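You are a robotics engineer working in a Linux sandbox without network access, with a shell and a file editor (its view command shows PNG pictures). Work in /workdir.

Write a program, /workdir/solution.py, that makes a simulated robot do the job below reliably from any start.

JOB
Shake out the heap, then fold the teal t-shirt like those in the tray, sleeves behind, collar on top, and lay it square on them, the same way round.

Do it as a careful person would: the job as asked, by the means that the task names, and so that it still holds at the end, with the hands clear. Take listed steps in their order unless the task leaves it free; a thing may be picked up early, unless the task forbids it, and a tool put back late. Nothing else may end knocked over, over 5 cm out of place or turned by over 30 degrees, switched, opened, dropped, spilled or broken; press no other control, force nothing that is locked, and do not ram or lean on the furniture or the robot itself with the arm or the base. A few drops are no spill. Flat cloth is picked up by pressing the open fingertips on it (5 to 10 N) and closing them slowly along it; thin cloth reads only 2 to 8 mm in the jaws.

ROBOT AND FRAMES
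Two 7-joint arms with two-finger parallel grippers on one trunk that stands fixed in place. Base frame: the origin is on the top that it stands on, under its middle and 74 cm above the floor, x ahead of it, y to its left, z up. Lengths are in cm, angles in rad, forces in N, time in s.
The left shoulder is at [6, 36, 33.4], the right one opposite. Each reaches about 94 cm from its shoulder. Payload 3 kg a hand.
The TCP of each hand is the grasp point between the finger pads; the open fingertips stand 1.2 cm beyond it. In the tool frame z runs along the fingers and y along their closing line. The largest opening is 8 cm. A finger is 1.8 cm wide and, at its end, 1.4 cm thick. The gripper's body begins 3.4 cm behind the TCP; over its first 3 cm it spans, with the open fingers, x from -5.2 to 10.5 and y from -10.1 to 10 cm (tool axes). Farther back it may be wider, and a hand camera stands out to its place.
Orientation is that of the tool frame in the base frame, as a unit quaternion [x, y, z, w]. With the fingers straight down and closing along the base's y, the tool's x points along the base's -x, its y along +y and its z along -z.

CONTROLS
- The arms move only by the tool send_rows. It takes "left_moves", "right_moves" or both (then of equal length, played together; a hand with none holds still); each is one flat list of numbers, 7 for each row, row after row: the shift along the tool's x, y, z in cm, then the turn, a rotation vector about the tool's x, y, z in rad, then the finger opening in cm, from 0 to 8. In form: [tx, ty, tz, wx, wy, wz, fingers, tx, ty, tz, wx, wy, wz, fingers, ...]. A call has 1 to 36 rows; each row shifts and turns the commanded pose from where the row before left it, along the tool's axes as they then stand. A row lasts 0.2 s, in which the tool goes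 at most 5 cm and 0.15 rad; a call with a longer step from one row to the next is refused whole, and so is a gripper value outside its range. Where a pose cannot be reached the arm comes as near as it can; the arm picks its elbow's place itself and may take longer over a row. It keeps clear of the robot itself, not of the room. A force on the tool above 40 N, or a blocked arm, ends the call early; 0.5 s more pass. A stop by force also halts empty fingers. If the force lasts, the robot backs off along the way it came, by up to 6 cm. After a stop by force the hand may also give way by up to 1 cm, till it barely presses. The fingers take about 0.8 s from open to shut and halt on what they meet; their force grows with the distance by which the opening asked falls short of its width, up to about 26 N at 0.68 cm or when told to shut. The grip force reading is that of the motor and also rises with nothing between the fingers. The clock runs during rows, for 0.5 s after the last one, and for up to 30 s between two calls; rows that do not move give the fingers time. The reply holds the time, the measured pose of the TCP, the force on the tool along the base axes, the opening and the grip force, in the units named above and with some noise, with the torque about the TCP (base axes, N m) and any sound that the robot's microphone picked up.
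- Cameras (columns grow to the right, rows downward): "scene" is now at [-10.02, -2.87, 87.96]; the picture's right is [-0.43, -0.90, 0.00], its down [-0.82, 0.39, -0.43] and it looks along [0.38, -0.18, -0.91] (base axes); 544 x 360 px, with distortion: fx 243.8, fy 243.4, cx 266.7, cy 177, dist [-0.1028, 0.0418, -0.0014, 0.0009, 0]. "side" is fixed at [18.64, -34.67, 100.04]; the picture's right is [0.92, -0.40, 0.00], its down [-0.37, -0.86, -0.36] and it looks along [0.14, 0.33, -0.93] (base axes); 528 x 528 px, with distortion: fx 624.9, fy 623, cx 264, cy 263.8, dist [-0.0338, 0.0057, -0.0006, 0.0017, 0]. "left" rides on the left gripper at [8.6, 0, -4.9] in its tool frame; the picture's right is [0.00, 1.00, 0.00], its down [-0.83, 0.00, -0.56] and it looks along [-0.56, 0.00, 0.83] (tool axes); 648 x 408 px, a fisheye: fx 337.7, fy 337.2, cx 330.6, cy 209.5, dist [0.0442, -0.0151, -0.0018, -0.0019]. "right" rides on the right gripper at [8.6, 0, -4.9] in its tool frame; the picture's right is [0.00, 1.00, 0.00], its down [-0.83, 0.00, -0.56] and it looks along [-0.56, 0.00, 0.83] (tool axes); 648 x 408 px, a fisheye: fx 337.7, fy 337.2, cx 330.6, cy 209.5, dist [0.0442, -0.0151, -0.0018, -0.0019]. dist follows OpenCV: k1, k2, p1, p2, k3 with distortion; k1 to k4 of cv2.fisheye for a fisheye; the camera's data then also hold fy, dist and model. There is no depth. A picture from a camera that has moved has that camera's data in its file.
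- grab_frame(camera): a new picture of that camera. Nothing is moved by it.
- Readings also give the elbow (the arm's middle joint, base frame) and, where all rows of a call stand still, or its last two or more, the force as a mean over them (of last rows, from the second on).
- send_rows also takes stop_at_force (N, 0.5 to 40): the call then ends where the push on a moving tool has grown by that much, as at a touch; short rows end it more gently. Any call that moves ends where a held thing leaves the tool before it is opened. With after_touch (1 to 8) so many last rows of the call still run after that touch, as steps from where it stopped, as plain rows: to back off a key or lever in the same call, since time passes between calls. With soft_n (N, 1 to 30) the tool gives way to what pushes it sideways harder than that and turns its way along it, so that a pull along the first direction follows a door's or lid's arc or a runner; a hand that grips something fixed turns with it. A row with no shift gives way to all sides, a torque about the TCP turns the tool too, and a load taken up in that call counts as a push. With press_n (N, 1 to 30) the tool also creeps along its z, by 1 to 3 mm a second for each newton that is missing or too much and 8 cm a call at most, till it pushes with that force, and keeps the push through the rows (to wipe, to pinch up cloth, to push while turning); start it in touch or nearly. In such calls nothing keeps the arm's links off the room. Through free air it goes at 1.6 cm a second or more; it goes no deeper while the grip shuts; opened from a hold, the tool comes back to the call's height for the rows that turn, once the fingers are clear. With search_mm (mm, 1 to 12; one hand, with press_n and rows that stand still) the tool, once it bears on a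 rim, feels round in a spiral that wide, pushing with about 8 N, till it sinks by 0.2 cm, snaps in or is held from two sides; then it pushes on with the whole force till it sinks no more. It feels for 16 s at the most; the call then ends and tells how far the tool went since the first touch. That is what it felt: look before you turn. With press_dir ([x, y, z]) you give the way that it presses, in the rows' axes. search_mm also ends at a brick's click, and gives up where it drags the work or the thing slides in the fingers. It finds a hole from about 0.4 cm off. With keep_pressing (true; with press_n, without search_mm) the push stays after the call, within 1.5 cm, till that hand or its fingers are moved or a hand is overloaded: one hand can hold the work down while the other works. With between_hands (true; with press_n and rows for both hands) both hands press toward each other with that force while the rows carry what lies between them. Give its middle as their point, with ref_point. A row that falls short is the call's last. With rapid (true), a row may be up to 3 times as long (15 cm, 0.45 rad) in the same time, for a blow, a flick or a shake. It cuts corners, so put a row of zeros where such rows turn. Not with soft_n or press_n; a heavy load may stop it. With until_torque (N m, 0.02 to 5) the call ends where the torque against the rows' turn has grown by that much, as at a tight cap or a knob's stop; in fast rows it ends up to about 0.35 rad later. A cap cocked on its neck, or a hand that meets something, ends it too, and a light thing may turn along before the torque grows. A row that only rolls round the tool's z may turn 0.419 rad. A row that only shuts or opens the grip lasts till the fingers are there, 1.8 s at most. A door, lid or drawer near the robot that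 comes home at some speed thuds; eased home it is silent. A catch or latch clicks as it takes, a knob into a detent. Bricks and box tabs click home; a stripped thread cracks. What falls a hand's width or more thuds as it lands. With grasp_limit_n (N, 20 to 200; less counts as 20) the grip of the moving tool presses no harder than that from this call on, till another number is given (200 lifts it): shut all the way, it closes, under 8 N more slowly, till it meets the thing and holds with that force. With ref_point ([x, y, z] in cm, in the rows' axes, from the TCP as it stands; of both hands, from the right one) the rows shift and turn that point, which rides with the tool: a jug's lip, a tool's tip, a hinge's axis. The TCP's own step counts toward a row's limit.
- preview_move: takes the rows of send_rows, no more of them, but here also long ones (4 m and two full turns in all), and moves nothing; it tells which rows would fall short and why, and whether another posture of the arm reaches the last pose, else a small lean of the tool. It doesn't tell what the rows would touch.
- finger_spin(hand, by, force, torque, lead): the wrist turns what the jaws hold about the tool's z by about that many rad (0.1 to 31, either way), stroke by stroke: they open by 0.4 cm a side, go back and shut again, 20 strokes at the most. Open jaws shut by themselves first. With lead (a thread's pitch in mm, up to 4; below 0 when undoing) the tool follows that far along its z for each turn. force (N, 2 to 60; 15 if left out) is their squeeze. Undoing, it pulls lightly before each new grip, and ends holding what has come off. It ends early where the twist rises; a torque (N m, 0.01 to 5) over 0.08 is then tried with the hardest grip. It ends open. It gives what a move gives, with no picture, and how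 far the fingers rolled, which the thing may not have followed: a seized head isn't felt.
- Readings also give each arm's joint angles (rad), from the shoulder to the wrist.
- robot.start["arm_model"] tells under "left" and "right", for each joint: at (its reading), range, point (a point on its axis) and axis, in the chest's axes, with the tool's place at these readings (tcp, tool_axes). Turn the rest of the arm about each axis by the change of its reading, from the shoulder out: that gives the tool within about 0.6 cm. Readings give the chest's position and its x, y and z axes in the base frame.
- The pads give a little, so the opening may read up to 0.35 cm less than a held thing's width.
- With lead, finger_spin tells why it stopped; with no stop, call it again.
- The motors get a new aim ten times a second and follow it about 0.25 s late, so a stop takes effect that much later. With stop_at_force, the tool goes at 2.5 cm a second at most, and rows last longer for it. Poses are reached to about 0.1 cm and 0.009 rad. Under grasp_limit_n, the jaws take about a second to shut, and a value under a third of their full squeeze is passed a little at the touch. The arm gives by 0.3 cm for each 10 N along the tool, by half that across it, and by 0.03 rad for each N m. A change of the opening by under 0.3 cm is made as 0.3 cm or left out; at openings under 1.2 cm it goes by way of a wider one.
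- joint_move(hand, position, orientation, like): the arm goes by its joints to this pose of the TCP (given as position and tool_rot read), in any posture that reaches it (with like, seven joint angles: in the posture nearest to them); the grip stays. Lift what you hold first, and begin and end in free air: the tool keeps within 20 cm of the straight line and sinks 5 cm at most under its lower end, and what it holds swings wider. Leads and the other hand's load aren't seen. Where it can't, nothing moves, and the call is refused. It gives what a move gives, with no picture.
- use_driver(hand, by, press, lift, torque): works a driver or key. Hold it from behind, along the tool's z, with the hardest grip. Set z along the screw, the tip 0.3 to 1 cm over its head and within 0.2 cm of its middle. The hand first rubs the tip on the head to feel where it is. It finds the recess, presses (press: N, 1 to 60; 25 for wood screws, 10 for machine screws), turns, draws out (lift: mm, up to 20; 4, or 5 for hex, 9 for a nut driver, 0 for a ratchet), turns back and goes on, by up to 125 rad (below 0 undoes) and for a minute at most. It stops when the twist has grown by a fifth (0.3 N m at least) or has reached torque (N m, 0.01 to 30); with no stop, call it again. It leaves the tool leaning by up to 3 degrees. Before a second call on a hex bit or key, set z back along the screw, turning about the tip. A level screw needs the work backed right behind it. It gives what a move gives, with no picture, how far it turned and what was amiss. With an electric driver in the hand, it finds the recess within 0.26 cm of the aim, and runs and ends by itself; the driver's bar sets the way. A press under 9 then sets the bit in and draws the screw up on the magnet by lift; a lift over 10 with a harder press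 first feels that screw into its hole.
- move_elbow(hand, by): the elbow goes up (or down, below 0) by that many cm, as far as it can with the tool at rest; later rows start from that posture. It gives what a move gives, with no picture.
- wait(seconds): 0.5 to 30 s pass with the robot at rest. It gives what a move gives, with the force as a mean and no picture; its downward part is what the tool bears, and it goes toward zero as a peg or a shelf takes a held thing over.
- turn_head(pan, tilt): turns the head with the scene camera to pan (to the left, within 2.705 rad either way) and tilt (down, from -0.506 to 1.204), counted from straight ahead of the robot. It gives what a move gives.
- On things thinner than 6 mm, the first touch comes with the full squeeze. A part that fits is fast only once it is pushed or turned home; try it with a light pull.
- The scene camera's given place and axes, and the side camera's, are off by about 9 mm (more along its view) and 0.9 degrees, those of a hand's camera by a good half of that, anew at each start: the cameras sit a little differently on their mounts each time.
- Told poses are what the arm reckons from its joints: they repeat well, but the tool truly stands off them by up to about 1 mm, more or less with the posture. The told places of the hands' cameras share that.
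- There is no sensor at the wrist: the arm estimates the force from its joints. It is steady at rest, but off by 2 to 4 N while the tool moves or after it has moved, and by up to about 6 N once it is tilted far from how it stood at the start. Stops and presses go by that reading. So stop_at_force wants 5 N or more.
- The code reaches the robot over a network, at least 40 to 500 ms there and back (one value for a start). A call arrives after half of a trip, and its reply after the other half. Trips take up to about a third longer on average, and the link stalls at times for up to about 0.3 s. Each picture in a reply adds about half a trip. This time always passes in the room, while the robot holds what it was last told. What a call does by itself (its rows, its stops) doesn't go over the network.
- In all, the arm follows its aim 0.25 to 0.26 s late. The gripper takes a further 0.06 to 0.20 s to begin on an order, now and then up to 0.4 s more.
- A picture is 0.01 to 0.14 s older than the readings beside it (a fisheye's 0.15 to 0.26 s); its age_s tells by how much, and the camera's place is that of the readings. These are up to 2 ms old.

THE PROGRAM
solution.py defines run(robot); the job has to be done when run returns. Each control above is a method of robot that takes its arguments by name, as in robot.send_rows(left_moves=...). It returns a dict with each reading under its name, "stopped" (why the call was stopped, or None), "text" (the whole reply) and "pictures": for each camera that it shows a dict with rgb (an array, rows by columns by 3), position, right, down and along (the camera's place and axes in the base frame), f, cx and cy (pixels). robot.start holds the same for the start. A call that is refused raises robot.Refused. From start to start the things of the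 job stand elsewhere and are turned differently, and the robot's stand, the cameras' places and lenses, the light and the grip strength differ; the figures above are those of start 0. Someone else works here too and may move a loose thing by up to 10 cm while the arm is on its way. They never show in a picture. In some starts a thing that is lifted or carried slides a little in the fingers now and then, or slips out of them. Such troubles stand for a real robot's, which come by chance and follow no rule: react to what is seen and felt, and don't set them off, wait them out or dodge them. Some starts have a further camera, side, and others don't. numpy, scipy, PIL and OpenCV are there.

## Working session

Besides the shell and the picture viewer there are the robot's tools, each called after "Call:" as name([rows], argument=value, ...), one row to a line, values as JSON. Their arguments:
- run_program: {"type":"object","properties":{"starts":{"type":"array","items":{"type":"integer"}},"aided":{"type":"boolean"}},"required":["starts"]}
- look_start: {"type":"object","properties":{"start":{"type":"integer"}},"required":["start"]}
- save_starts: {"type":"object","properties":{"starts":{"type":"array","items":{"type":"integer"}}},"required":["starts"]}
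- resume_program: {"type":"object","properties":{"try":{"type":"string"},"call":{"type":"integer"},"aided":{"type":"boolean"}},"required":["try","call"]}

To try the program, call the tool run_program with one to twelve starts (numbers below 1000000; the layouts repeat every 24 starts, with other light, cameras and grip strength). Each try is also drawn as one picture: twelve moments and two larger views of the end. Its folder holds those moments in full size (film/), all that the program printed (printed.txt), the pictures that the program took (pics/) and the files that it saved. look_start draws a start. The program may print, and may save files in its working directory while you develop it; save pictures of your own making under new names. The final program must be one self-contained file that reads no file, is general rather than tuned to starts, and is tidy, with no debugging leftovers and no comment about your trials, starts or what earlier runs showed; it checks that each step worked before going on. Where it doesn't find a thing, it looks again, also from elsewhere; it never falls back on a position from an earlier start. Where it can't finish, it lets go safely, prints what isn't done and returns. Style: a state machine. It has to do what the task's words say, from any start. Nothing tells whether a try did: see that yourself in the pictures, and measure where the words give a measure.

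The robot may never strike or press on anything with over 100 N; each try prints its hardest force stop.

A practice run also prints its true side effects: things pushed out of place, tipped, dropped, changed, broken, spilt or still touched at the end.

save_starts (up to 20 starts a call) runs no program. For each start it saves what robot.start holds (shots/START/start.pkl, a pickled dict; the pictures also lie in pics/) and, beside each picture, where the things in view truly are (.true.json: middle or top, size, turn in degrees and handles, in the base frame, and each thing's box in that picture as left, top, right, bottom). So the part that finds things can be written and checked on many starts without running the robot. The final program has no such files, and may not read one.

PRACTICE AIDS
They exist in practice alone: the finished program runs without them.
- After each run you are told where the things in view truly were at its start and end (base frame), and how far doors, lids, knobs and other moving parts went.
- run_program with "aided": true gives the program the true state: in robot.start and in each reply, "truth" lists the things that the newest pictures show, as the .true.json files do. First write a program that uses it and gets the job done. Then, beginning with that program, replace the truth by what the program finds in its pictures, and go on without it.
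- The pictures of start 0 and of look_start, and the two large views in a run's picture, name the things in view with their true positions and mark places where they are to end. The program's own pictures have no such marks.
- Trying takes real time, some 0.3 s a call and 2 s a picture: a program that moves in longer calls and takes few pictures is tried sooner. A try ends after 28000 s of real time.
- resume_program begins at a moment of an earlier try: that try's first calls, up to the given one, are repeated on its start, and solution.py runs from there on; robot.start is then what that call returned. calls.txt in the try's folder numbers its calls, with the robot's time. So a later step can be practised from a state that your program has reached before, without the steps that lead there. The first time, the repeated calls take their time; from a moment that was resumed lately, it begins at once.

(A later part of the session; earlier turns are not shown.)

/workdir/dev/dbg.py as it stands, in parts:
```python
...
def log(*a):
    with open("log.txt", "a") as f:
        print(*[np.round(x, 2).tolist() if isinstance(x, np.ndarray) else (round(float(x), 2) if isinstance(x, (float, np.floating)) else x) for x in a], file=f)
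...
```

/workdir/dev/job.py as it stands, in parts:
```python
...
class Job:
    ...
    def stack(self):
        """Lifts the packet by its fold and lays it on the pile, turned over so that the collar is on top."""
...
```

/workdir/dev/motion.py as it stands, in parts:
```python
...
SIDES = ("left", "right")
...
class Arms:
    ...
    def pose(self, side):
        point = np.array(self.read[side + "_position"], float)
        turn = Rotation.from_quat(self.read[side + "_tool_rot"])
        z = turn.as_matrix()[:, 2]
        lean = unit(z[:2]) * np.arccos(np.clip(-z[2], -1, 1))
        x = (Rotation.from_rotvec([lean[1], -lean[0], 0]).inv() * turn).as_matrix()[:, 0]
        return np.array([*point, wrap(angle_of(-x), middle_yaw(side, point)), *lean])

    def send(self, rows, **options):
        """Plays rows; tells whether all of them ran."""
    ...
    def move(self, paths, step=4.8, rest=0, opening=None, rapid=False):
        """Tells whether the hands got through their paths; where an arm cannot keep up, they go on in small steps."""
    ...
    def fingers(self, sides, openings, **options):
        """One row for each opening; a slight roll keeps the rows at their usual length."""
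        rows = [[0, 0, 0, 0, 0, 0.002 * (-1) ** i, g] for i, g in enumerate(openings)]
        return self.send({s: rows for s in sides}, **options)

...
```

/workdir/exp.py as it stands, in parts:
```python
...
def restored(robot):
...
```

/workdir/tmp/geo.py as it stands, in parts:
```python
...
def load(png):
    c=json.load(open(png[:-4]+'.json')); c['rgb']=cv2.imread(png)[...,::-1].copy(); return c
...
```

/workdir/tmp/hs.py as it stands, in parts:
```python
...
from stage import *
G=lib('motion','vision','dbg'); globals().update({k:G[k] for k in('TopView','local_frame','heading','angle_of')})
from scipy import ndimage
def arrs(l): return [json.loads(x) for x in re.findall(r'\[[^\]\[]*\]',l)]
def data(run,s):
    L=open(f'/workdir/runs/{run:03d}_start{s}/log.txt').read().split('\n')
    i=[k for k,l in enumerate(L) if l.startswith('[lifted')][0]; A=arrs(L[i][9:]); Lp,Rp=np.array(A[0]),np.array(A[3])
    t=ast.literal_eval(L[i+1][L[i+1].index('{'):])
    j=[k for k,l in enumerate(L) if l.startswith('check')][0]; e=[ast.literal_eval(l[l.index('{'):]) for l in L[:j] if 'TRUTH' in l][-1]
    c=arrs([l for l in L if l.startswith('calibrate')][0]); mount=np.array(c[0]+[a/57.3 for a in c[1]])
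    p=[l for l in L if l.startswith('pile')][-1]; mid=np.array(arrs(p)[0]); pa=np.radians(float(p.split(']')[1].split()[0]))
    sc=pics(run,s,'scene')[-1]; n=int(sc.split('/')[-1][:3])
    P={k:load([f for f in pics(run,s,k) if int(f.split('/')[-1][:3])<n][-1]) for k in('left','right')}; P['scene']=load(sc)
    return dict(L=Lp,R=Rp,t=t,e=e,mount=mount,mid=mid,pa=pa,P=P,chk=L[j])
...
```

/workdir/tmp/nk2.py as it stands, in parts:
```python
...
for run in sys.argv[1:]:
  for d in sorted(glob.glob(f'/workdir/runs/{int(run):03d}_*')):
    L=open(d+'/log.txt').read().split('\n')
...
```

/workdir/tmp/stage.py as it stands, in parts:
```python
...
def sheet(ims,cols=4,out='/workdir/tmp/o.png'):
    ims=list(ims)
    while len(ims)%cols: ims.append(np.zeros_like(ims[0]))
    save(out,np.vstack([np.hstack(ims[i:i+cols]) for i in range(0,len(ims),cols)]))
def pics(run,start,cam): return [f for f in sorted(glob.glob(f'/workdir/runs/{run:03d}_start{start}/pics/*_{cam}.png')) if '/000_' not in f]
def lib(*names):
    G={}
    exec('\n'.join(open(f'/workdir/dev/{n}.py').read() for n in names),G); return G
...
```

View /workdir/tmp/o.png

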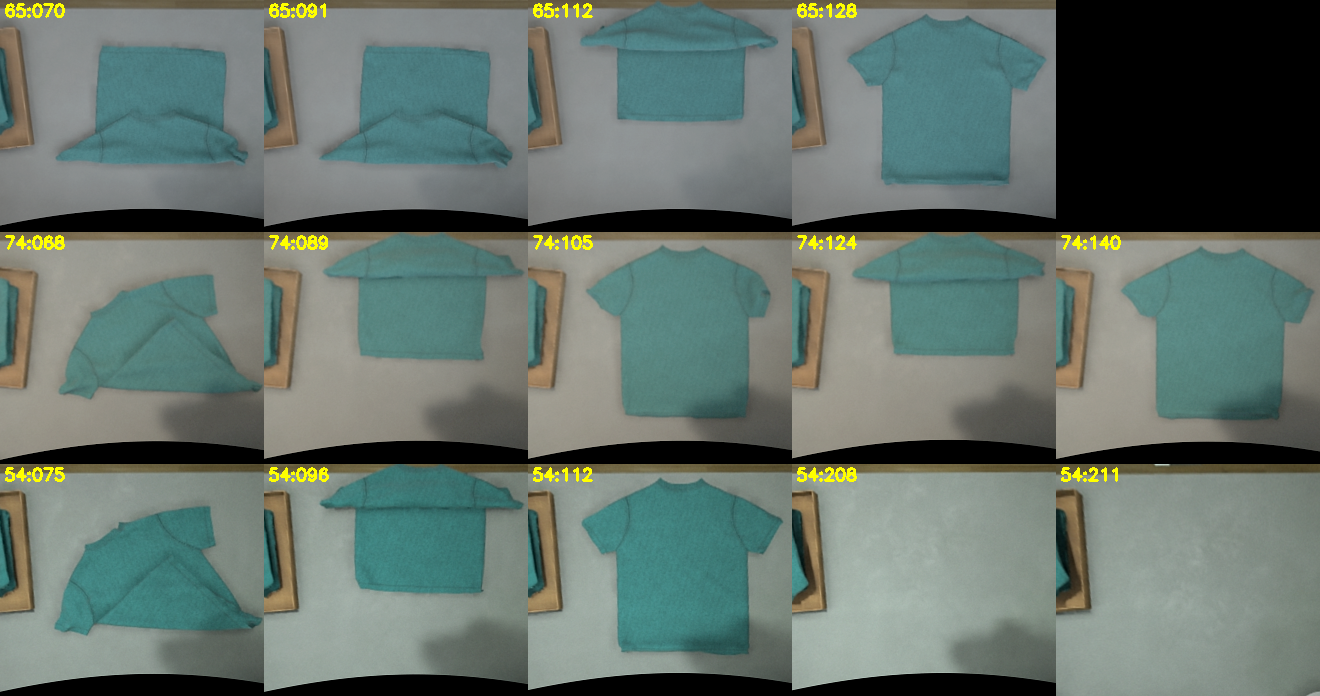

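```bash
cd /workdir && awk '$2>105 && $2<126' runs/048_start65/calls.txt; cat > ex/e5.py <<'E'
def run(robot):
    job = restored(robot); A = job.arms
    P = {s: A.pose(s) for s in SIDES}
    def show(tag):
        r = A.read; log(tag, r["clock"], r["stopped"], *[f"| z={r[s+'_position'][2]} gap={r[s+'_finger_gap']} F={r[s+'_contact_force']} T={r[s+'_torque']} g={r[s+'_finger_force']}" for s in SIDES])
    def back():
        A.fingers(SIDES, [4.0] * 4); A.move({s: [P[s]] for s in SIDES}, rest=2)
    show("start")
    for k in range(6):
        A.fingers(SIDES, [4.0] * 2, press_n=5); show("press2")
    log(A.read["text"])
    back()
    A.fingers(SIDES, [4.0] * 14, press_n=5); show("press14"); log(A.read["text"])
    back()
    A.fingers(SIDES, [4.0] * 14, press_n=3); show("press14 3N")
    back()
    A.fingers(["left"], [4.0] * 14, press_n=5); show("left only")
    back()
    A.send({s: [[0, 0, 0, 0, 0, 0, 4.0]] * 14 for s in SIDES}, press_n=5); show("no roll")
    back()
    for z in (1.8, 1.6, 1.4, 1.3, 1.2, 1.1, 1.0, 0.9):
        A.move({"left": [np.array([*P["left"][:2], z, *P["left"][3:]])]}, rest=3); show(f"plain {z}")
    back()
E
grep -n "" runs/048_start65/calls.txt | sed -n 60,75p
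```

```text
52 105.8 s joint_move
53 107.2 s wait
54 107.6 s grab_frame
55 111.8 s joint_move
56 115.2 s joint_move
57 115.5 s preview_move
58 117.2 s send_rows
59 119.5 s send_rows
60 120.8 s send_rows
61 123.0 s send_rows
62 124.5 s send_rows
60:60 120.8 s send_rows
61:61 123.0 s send_rows
62:62 124.5 s send_rows
63:63 126.8 s send_rows
64:64 128.5 s send_rows
65:65 130.5 s send_rows
66:66 132.4 s send_rows
67:67 135.7 s joint_move
68:68 139.8 s joint_move
69:69 141.2 s wait
70:70 141.5 s grab_frame
71:71 145.9 s joint_move
72:72 149.1 s joint_move
73:73 149.4 s preview_move
74:74 151.1 s send_rows
75:75 155.0 s send_rows
```

```bash
cd /workdir && python3 exp.py 48 65 ex/e5.py && python3 -m py_compile solution.py
```

```text
(no output)
```

Call:
resume_program(try="048_start65", call=58)

```text
start 65: the program ran to its end; ended at 172 s after 30 calls; force stops 1, the hardest at 40 N; side effects: shop tee is still touched; picture: runs/049_start65/film.png
truly, at the start (base frame, cm): teal t-shirt middle [35.2, -27.6, 3.2], its own corners (two of the hem, then the upper outer ends) [[42.9, -25.7, 0.1], [35.9, -27.8, 0.1], [28.5, -18.8, 0.1], [42.0, -34.1, 0.1]], the middle of its top edge [26.5, -26.9, 0.5], 21% lying open
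truly, at the end (base frame, cm): teal t-shirt middle [38.7, -10.0, 0.6], its own corners (two of the hem, then the upper outer ends) [[56.5, -26.8, 0.2], [57.7, 3.6, 0.2], [30.2, 13.5, 1.6], [31.5, -31.6, 0.1]], the middle of its top edge [41.1, -8.6, 0.6], 68% lying open; folded teal t-shirt middle [45.6, 34.9, 1.4], turned 96.0 degrees; t-shirt tray middle [46.3, 35.4, 1.2], turned 97.0 degrees; folded teal t-shirt middle [46.8, 35.9, 3.5], turned 98.0 degrees
```

```bash
cd /workdir; cut -c1-330 runs/049_start65/log.txt
```

```text
start 117.2 None | z=2.17 gap=4.03 F=[0.6, -0.8, 0.4] T=[0.2, -0.12, 0.19] g=0.1 | z=2.22 gap=4.03 F=[0.2, 1.3, 1.5] T=[-0.14, -0.18, -0.09] g=0.0
press2 118.5 None | z=1.93 gap=4.03 F=[0.5, -0.5, 0.1] T=[0.08, -0.1, 0.28] g=0.2 | z=2.14 gap=4.03 F=[0.4, 1.6, 0.6] T=[-0.2, -0.19, -0.06] g=0.1
press2 119.7 None | z=1.54 gap=4.03 F=[-0.1, -0.8, 0.0] T=[0.16, -0.16, 0.23] g=0.1 | z=2.0 gap=4.03 F=[-0.2, 1.3, 0.5] T=[-0.12, -0.15, 0.08] g=0.0
press2 121.0 None | z=1.26 gap=4.03 F=[0.6, -0.4, 0.3] T=[0.02, -0.11, 0.31] g=0.1 | z=1.85 gap=4.03 F=[-0.7, 1.3, 1.1] T=[-0.02, -0.26, 0.02] g=0.0
press2 122.3 None | z=1.22 gap=4.03 F=[-0.1, 0.8, 6.0] T=[0.0, 0.04, 0.26] g=0.2 | z=1.73 gap=4.03 F=[-0.7, 1.7, 2.9] T=[-0.05, -0.27, -0.03] g=0.1
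press2 123.5 None | z=1.22 gap=4.03 F=[-0.1, 1.1, 6.1] T=[0.07, -0.06, 0.22] g=0.0 | z=1.71 gap=4.03 F=[-0.6, 1.0, 3.6] T=[-0.06, -0.26, -0.06] g=0.3
press2 124.8 None | z=1.22 gap=4.03 F=[-0.3, 0.5, 5.5] T=[0.07, -0.03, 0.22] g=0.0 | z=1.71 gap=4.03 F=[-1.0, 1.4, 5.4] T=[0.01, -0.33, -0.01] g=0.2
clock: 124.8
left_position: [30.82, 13.89, 1.22]
left_tool_rot: [0.718, 0.696, 0.0, 0.0]
left_contact_force: [-0.3, 0.5, 5.5]
left_torque: [0.07, -0.03, 0.22]
left_finger_gap: 4.03
left_finger_force: 0.0
left_joint angles: [0.726, 0.328, -0.003, 2.861, -0.026, -0.045, -0.853]
left_elbow: [19.51, 24.09, 60.7]
right_position: [29.56, -30.1, 1.71]
right_tool_rot: [-0.678, 0.693, -0.171, -0.175]
right_contact_force: [-1.0, 1.4, 5.4]
right_torque: [0.01, -0.33, -0.01]
right_finger_gap: 4.03
right_finger_force: 0.2
right_joint angles: [0.134, 0.237, 0.183, 2.88, -1.213, 0.545, -0.028]
right_elbow: [20.99, -32.51, 62.2]
left joints allow a turn about the tool's z of: [3.665, -3.84]
right joints allow a turn about the tool's z of: [2.094, -3.665]
chest position: [-0.02, 0.01, 33.38]
chest axes: [[1.0, 0.0, 0.0001], [0.0, 1.0, 0.0], [-0.0001, 0.0, 1.0]]
head pan, tilt: [-0.97, 1.201]
press14 131.7 None | z=1.24 gap=4.03 F=[1.1, -0.3, 4.1] T=[0.16, 0.02, 0.25] g=0.0 | z=1.7 gap=4.03 F=[0.4, 2.2, 4.0] T=[-0.25, -0.23, -0.11] g=0.2
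clock: 131.7
left_position: [30.67, 13.83, 1.24]
left_tool_rot: [0.715, 0.699, 0.0, 0.0]
left_contact_force: [1.1, -0.3, 4.1]
left_torque: [0.16, 0.02, 0.25]
left_finger_gap: 4.03
left_finger_force: 0.0
left_joint angles: [0.73, 0.326, -0.003, 2.862, -0.024, -0.047, -0.843]
left_elbow: [19.4, 24.08, 60.71]
right_position: [29.61, -30.08, 1.7]
right_tool_rot: [-0.678, 0.693, -0.172, -0.175]
right_contact_force: [0.4, 2.2, 4.0]
right_torque: [-0.25, -0.23, -0.11]
right_finger_gap: 4.03
right_finger_force: 0.2
right_joint angles: [0.136, 0.237, 0.183, 2.878, -1.213, 0.546, -0.024]
right_elbow: [20.99, -32.4, 62.19]
left joints allow a turn about the tool's z of: [3.665, -3.84]
right joints allow a turn about the tool's z of: [2.094, -3.665]
chest position: [-0.02, 0.01, 33.38]
chest axes: [[1.0, 0.0, 0.0001], [0.0, 1.0, 0.0], [-0.0001, 0.0, 1.0]]
head pan, tilt: [-0.97, 1.201]
SHORT stopped in row 11 (left hand): the force on the tool passed its limit at 40 N (the readings are from after the stop); the commanded pose is now the measured one [] 
press14 3N 137.7 stopped in row 11 (left hand): the force on the tool passed its limit at 40 N (the readings are from after the stop); the commanded pose is now the measured one | z=1.24 gap=4.03 F=[0.3, 0.1, 1.8] T=[0.13, -0.13, 0.28] g=0.2 | z=1.75 gap=4.03 F=[-1.0, 2.4, 1.2] T=[-0.19, -0.26, -0.02] g=0.1
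left only 144.5 None | z=1.24 gap=4.03 F=[2.5, 0.0, 1.9] T=[0.08, 0.07, 0.12] g=0.3 | z=2.13 gap=4.03 F=[-0.3, 1.5, 0.1] T=[-0.11, -0.19, -0.14] g=0.0
no roll 151.8 None | z=1.22 gap=4.03 F=[-2.6, 2.9, 16.2] T=[0.02, 0.34, 0.04] g=0.0 | z=1.74 gap=4.11 F=[1.5, 1.3, 1.9] T=[-0.04, -0.1, -0.11] g=0.0
plain 1.8 157.1 None | z=1.86 gap=4.03 F=[1.1, -0.5, 1.4] T=[0.1, 0.09, 0.21] g=0.1 | z=2.15 gap=4.11 F=[0.3, 1.2, 1.4] T=[0.02, -0.25, -0.09] g=0.1
plain 1.6 158.8 None | z=1.6 gap=4.03 F=[1.5, -0.1, 2.4] T=[0.17, 0.08, 0.29] g=0.0 | z=2.15 gap=4.11 F=[0.3, 1.1, 1.5] T=[0.03, -0.25, -0.09] g=0.1
plain 1.4 160.4 None | z=1.38 gap=4.03 F=[1.4, -0.7, 2.3] T=[0.18, 0.12, 0.31] g=0.1 | z=2.15 gap=4.11 F=[0.2, 1.3, 1.5] T=[0.03, -0.26, -0.09] g=0.1
plain 1.3 162.1 None | z=1.28 gap=4.03 F=[1.4, -0.7, 2.5] T=[0.24, 0.06, 0.2] g=0.0 | z=2.15 gap=4.11 F=[0.1, 1.1, 1.4] T=[0.03, -0.27, -0.08] g=0.1
plain 1.2 163.8 None | z=1.23 gap=4.03 F=[1.1, -0.7, 2.9] T=[0.05, 0.12, 0.12] g=0.3 | z=2.15 gap=4.11 F=[0.3, 1.2, 1.5] T=[0.03, -0.25, -0.09] g=0.0
plain 1.1 165.5 None | z=1.25 gap=4.03 F=[0.8, -0.8, 5.4] T=[0.1, 0.15, 0.09] g=0.2 | z=2.15 gap=4.11 F=[0.4, 1.1, 1.4] T=[0.03, -0.24, -0.1] g=0.0
plain 1.0 167.2 None | z=1.25 gap=4.03 F=[1.5, 2.6, 13.1] T=[0.12, 0.13, 0.02] g=0.1 | z=2.15 gap=4.11 F=[0.2, 1.2, 1.4] T=[0.02, -0.26, -0.08] g=0.2
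plain 0.9 168.9 None | z=1.25 gap=4.0 F=[3.0, 3.3, 21.5] T=[0.14, 0.25, 0.1] g=0.0 | z=2.16 gap=4.11 F=[0.2, 1.3, 1.4] T=[0.02, -0.25, -0.09] g=0.1
```

```bash
cd /workdir/tmp && cat > top.py <<'E'
import sys,re,json
from stage import *
# top.py RUN starts... : the last straight-down look at the pile, redrawn in the pile's frame with its true outline
run=int(sys.argv[1]); ims=[]
def arrs(l): return [json.loads(x) for x in re.findall(r'\[[^\]\[]*\]',l)]
G=lib('motion','vision','dbg')
for s in sys.argv[2:]:
    L=open(f'/workdir/runs/{run:03d}_start{s}/log.txt').read().split('\n')
    c=arrs([l for l in L if l.startswith('calibrate')][0]); mount=np.array(c[0]+[a/57.3 for a in c[1]])
    p=[l for l in L if l.startswith('pile')][-1]; mid=np.array(arrs(p)[0]); pa=np.radians(float(p.split(']')[1].split()[0]))
    C=[load(f) for f in pics(run,s,'left')]; cam=[k for k in C if abs(k['position'][2]-42)<.5 and np.linalg.norm(np.array(k['position'][:2])-mid)<8]
    if not cam: continue
    cam=cam[-1]; k=11; U,V=np.meshgrid(np.arange(-15,15,1/k),np.arange(-16,16,1/k))
    px=G['project'](cam,np.dstack([G['local_frame'](mid,pa)[0](np.stack([U,V],-1)),np.full_like(U,6.0)]),mount).astype(np.float32)
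    im=cv2.remap(cam['rgb'],px[...,0],px[...,1],cv2.INTER_CUBIC).astype(np.float32); im=np.clip((im/np.median(im[...,1]))**1.4*125,0,255).astype(np.uint8)
    cv2.rectangle(im,(int((15-9.45)*k),int((16-11.45-.2)*k)),(int((15+9.45)*k),int((16+11.45-.2)*k)),(255,255,0),1); cv2.putText(im,s,(4,16),0,.6,(255,255,0),2); ims.append(im)
sheet(ims,4)
E
python3 top.py 48 116 61 65 82 52 73 77 74 48 54 60 70
```

```text
(no output)
```

View /workdir/tmp/o.png

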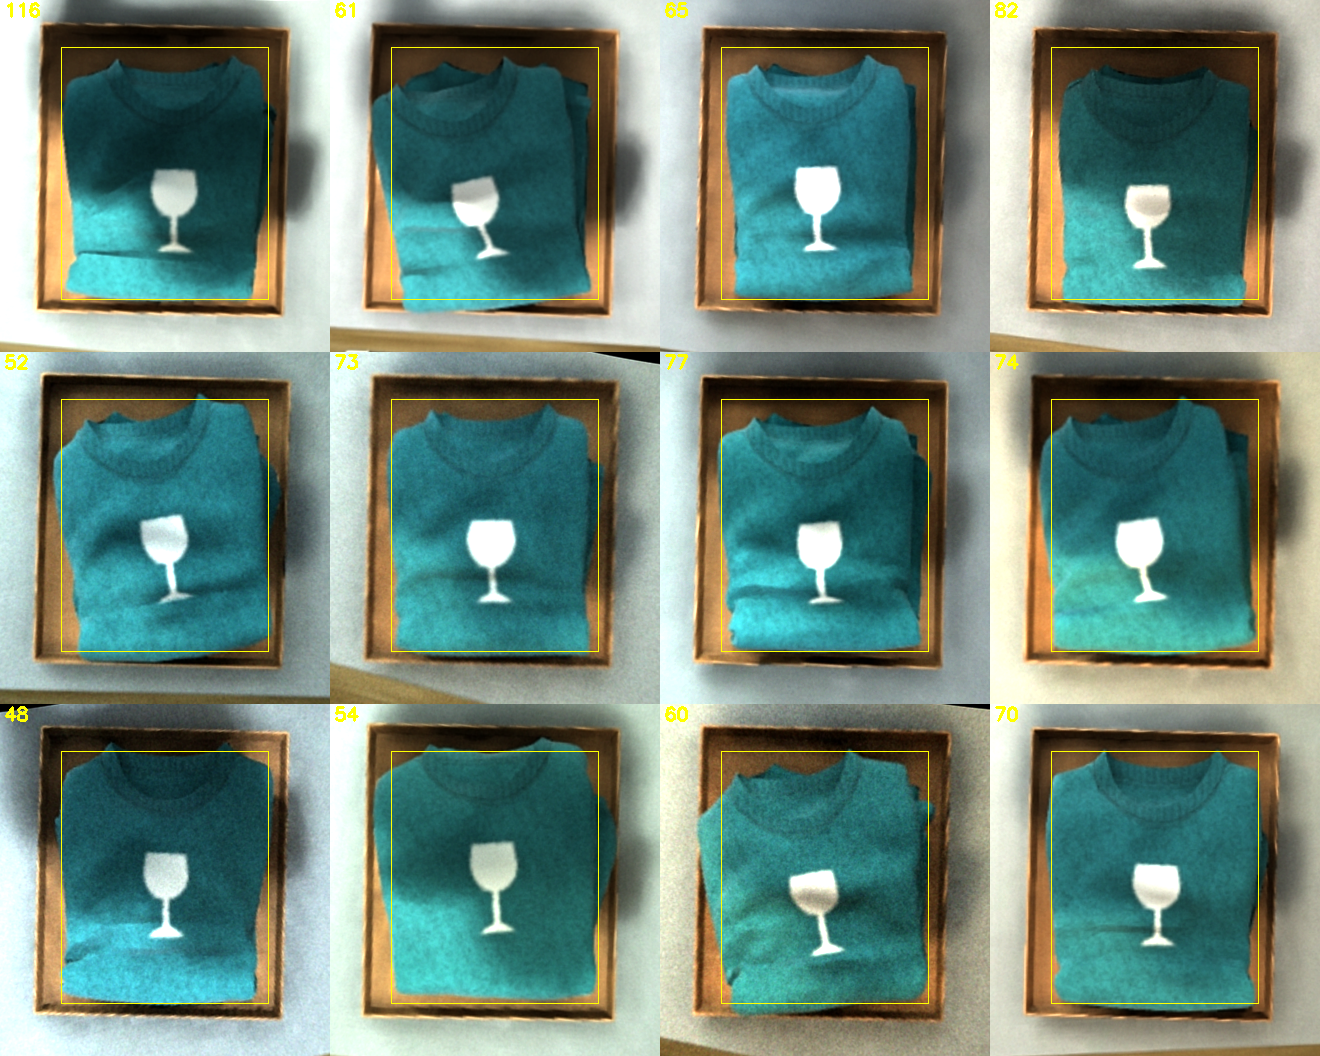

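```bash
cd /workdir/tmp && cat > wd.py <<'E'
import sys,re,json,ast,glob
from stage import *
def arrs(l): return [json.loads(x) for x in re.findall(r'\[[^\]\[]*\]',l)]
G=lib('motion','vision','dbg'); R=[]
for run in sys.argv[1:]:
  for d in sorted(glob.glob(f'/workdir/runs/{int(run):03d}_*')):
    s=d.split('start')[1]; L=open(d+'/log.txt').read().split('\n')
    M=[l for l in L if l.startswith('measure')]
    if not M: continue
    c=arrs([l for l in L if l.startswith('calibrate')][0]); mount=np.array(c[0]+[a/57.3 for a in c[1]])
    C=[load(f) for f in pics(int(run),s,'left')]
    S=[k for k in C if abs(k['position'][2]-56)<.3 and k['position'][1]<10]
    if len(S)<2: continue
    h=[l for l in L if l.startswith('half')][0]; reach=float(h.split()[-1])
    o=np.array(arrs(M[0])[0]); a=float(M[0].split(']')[1].split()[0]); w=float(M[0].split('width')[1].split()[0])
    v=G['TopView'](S[1],0.4,mount); p=min(v.patches,key=lambda p:np.linalg.norm(p.middle-[43,-8])); uv=G['local_frame'](o,a)[1](p.outline)
    W=[np.ptp(uv[np.abs(uv[:,1]-x)<1,0]) for x in (2,10,20,28,35)]
    i=L.index(M[0]); t=[ast.literal_eval(l[l.index('{'):]) for l in L[:i] if 'TRUTH' in l][-1]; nk=G['local_frame'](o,a)[1](t['neck'][:2])[0]
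    ck=[l for l in L if l.startswith('check')]; fw=(arrs(ck[0])[1][0]-arrs(ck[0])[0][0]) if ck else np.nan
    sd=[arrs(l)[0][0] for l in L if l.startswith('side')][:2]
    r=[reach,w,*W,nk,fw,*sd]; R.append(r); print(d[-11:],np.round(r,1))
R=np.array(R); R=R[~np.isnan(R).any(1)&(R[:,8]<25)]; np.set_printoptions(linewidth=200,suppress=True); print(R.mean(0).round(2),R.std(0).round(2),np.corrcoef(R.T)[[0,1,8]].round(2),sep='\n'); print(np.polyfit(R[:,0],R[:,1],1),np.polyfit(R[:,0],R[:,7],1),np.polyfit(R[:,1],R[:,8],1))
E
python3 wd.py 44 46 48
```

```text
044_start49 [ 9.3 17.4 17.8 17.9 17.4 17.2 17.6  1.  19.  22.7 22.5]
044_start52 [ 9.6 17.8 17.  17.6 17.7 17.8 18.5  1.  19.8 22.9 22.6]
044_start53 [ 9.4 17.1 18.2 17.4 17.1 16.8 17.   0.3 19.  22.8 23.3]
044_start56 [10.3 18.5 18.1 18.6 18.4 18.3 18.7  0.  20.5 22.8 22.4]
044_start57 [ 9.  17.2 16.8 17.4 17.4 17.  17.4  0.3 18.9 22.9 22.9]
044_start58 [10.7 18.3 17.4 18.  18.  18.4 19.   0.4  nan 23.2 22.2]
044_start62 [ 9.9 18.4 18.6 18.6 18.2 18.2 18.4  0.4 20.9 23.4 22.8]
044_start63 [ 9.  17.5 17.6 17.8 17.4 17.5 17.8  0.3 19.2 22.6 22.6]
044_start64 [10.  18.6 18.2 18.8 18.4 18.4 19.   0.6 20.8 23.5 22.4]
044_start66 [10.5 18.6 18.2 18.4 18.4 18.7 19.3  1.3 19.8 23.1 22.3]
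044_start68 [ 9.7 17.5 18.4 18.  17.6 16.8 16.6  1.2 17.3 23.9 23.1]
46_start116 [ 9.  17.  17.6 17.8 17.  16.4 16.2  2.   nan 23.8 22.8]
046_start50 [ 9.  17.3 17.4 17.6 17.  17.2 17.4 -0.4 19.9 22.7 23.2]
046_start55 [10.  18.  17.6 17.8 18.  18.  18.4 -0.1 21.1 23.4 22.8]
046_start59 [ 9.8 18.  18.2 18.4 17.8 17.8 18.3  0.4 20.2 23.2 22.5]
046_start61 [ 9.2 17.1 17.6 17.6 17.  16.8 16.8  0.4  nan 23.3 22.9]
046_start65 [ 9.  16.6 17.  17.  16.4 16.6 16.8 -0.4  nan 22.5 22.8]
046_start69 [ 9.6 17.8 18.  18.2 17.8 17.6 17.8 -0.1 19.4 23.4 22.8]
046_start71 [10.1 18.5 17.6 18.4 18.6 18.6 19.   0.7 21.2 23.4 22.7]
046_start72 [10.8 19.1 18.6 19.1 19.1 19.  19.6  0.8 21.3 23.7 22.4]
046_start75 [10.2 18.2 18.1 18.4 18.2 18.2 18.6  0.4 19.7 23.4 22.6]
046_start82 [ 9.  17.1 16.9 17.1 17.2 17.4 17.2 -0.3 19.4 23.3 23.4]
046_start92 [ 9.  17.9 17.7 18.  18.  17.6 17.8  0.8 20.  23.2 23.1]
48_start116 [ 9.5 17.2 17.6 17.6 17.4 16.7 16.6  1.8 19.4 24.4 22.8]
048_start48 [ 9.5 17.7 17.4 17.8 17.8 17.6 17.8  0.6 19.9 23.3 22.9]
048_start52 [ 9.9 18.  17.  17.5 17.8 18.1 18.9  0.6 20.8 23.1 22.6]
048_start54 [10.1 18.4 18.  18.2 18.6 18.4 18.8  1.3 22.2 23.4 21.9]
048_start60 [11.  18.8 17.4 18.4 18.6 19.  20.   1.1 21.4 23.3 21.9]
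048_start61 [ 8.6 17.4 17.2 17.4 17.4 17.2 17.6 -0.1 19.9 22.6 23.3]
048_start65 [ 8.2 16.  16.  16.4 16.2 16.  15.8 -0.3 17.3 22.8 22.9]
048_start70 [ 9.5 18.1 17.4 18.5 18.2 18.1 18.1  0.2 20.2 23.2 22.3]
048_start73 [ 9.4 17.4 17.  17.4 17.4 17.4 17.6  0.7 19.5 23.4 22.8]
048_start74 [ 9.7 17.9 17.3 18.1 18.2 17.9 17.9  0.7 19.5 23.7 21.2]
048_start77 [ 9.5 17.1 18.  17.8 17.  17.  16.6  0.5 19.5 23.4 23.4]
048_start82 [ 8.9 16.9 16.4 17.  16.6 16.8 17.  -0.5 17.9 23.  23.1]
[ 9.62 17.79 17.61 17.93 17.78 17.7  17.98  0.49 19.84 23.22 22.69]
[0.61 0.64 0.61 0.57 0.63 0.71 0.94 0.54 1.1  0.4  0.47]
[[ 1.    0.88  0.64  0.81  0.85  0.85  0.81  0.52  0.66  0.42 -0.59]
 [ 0.88  1.    0.63  0.92  0.97  0.97  0.93  0.4   0.81  0.23 -0.6 ]
 [ 0.66  0.81  0.4   0.65  0.78  0.84  0.82  0.25  1.    0.11 -0.45]]
[0.93906933 8.75407997] [ 0.46283986 -3.96520997] [ 1.36928431 -4.51834182]
```

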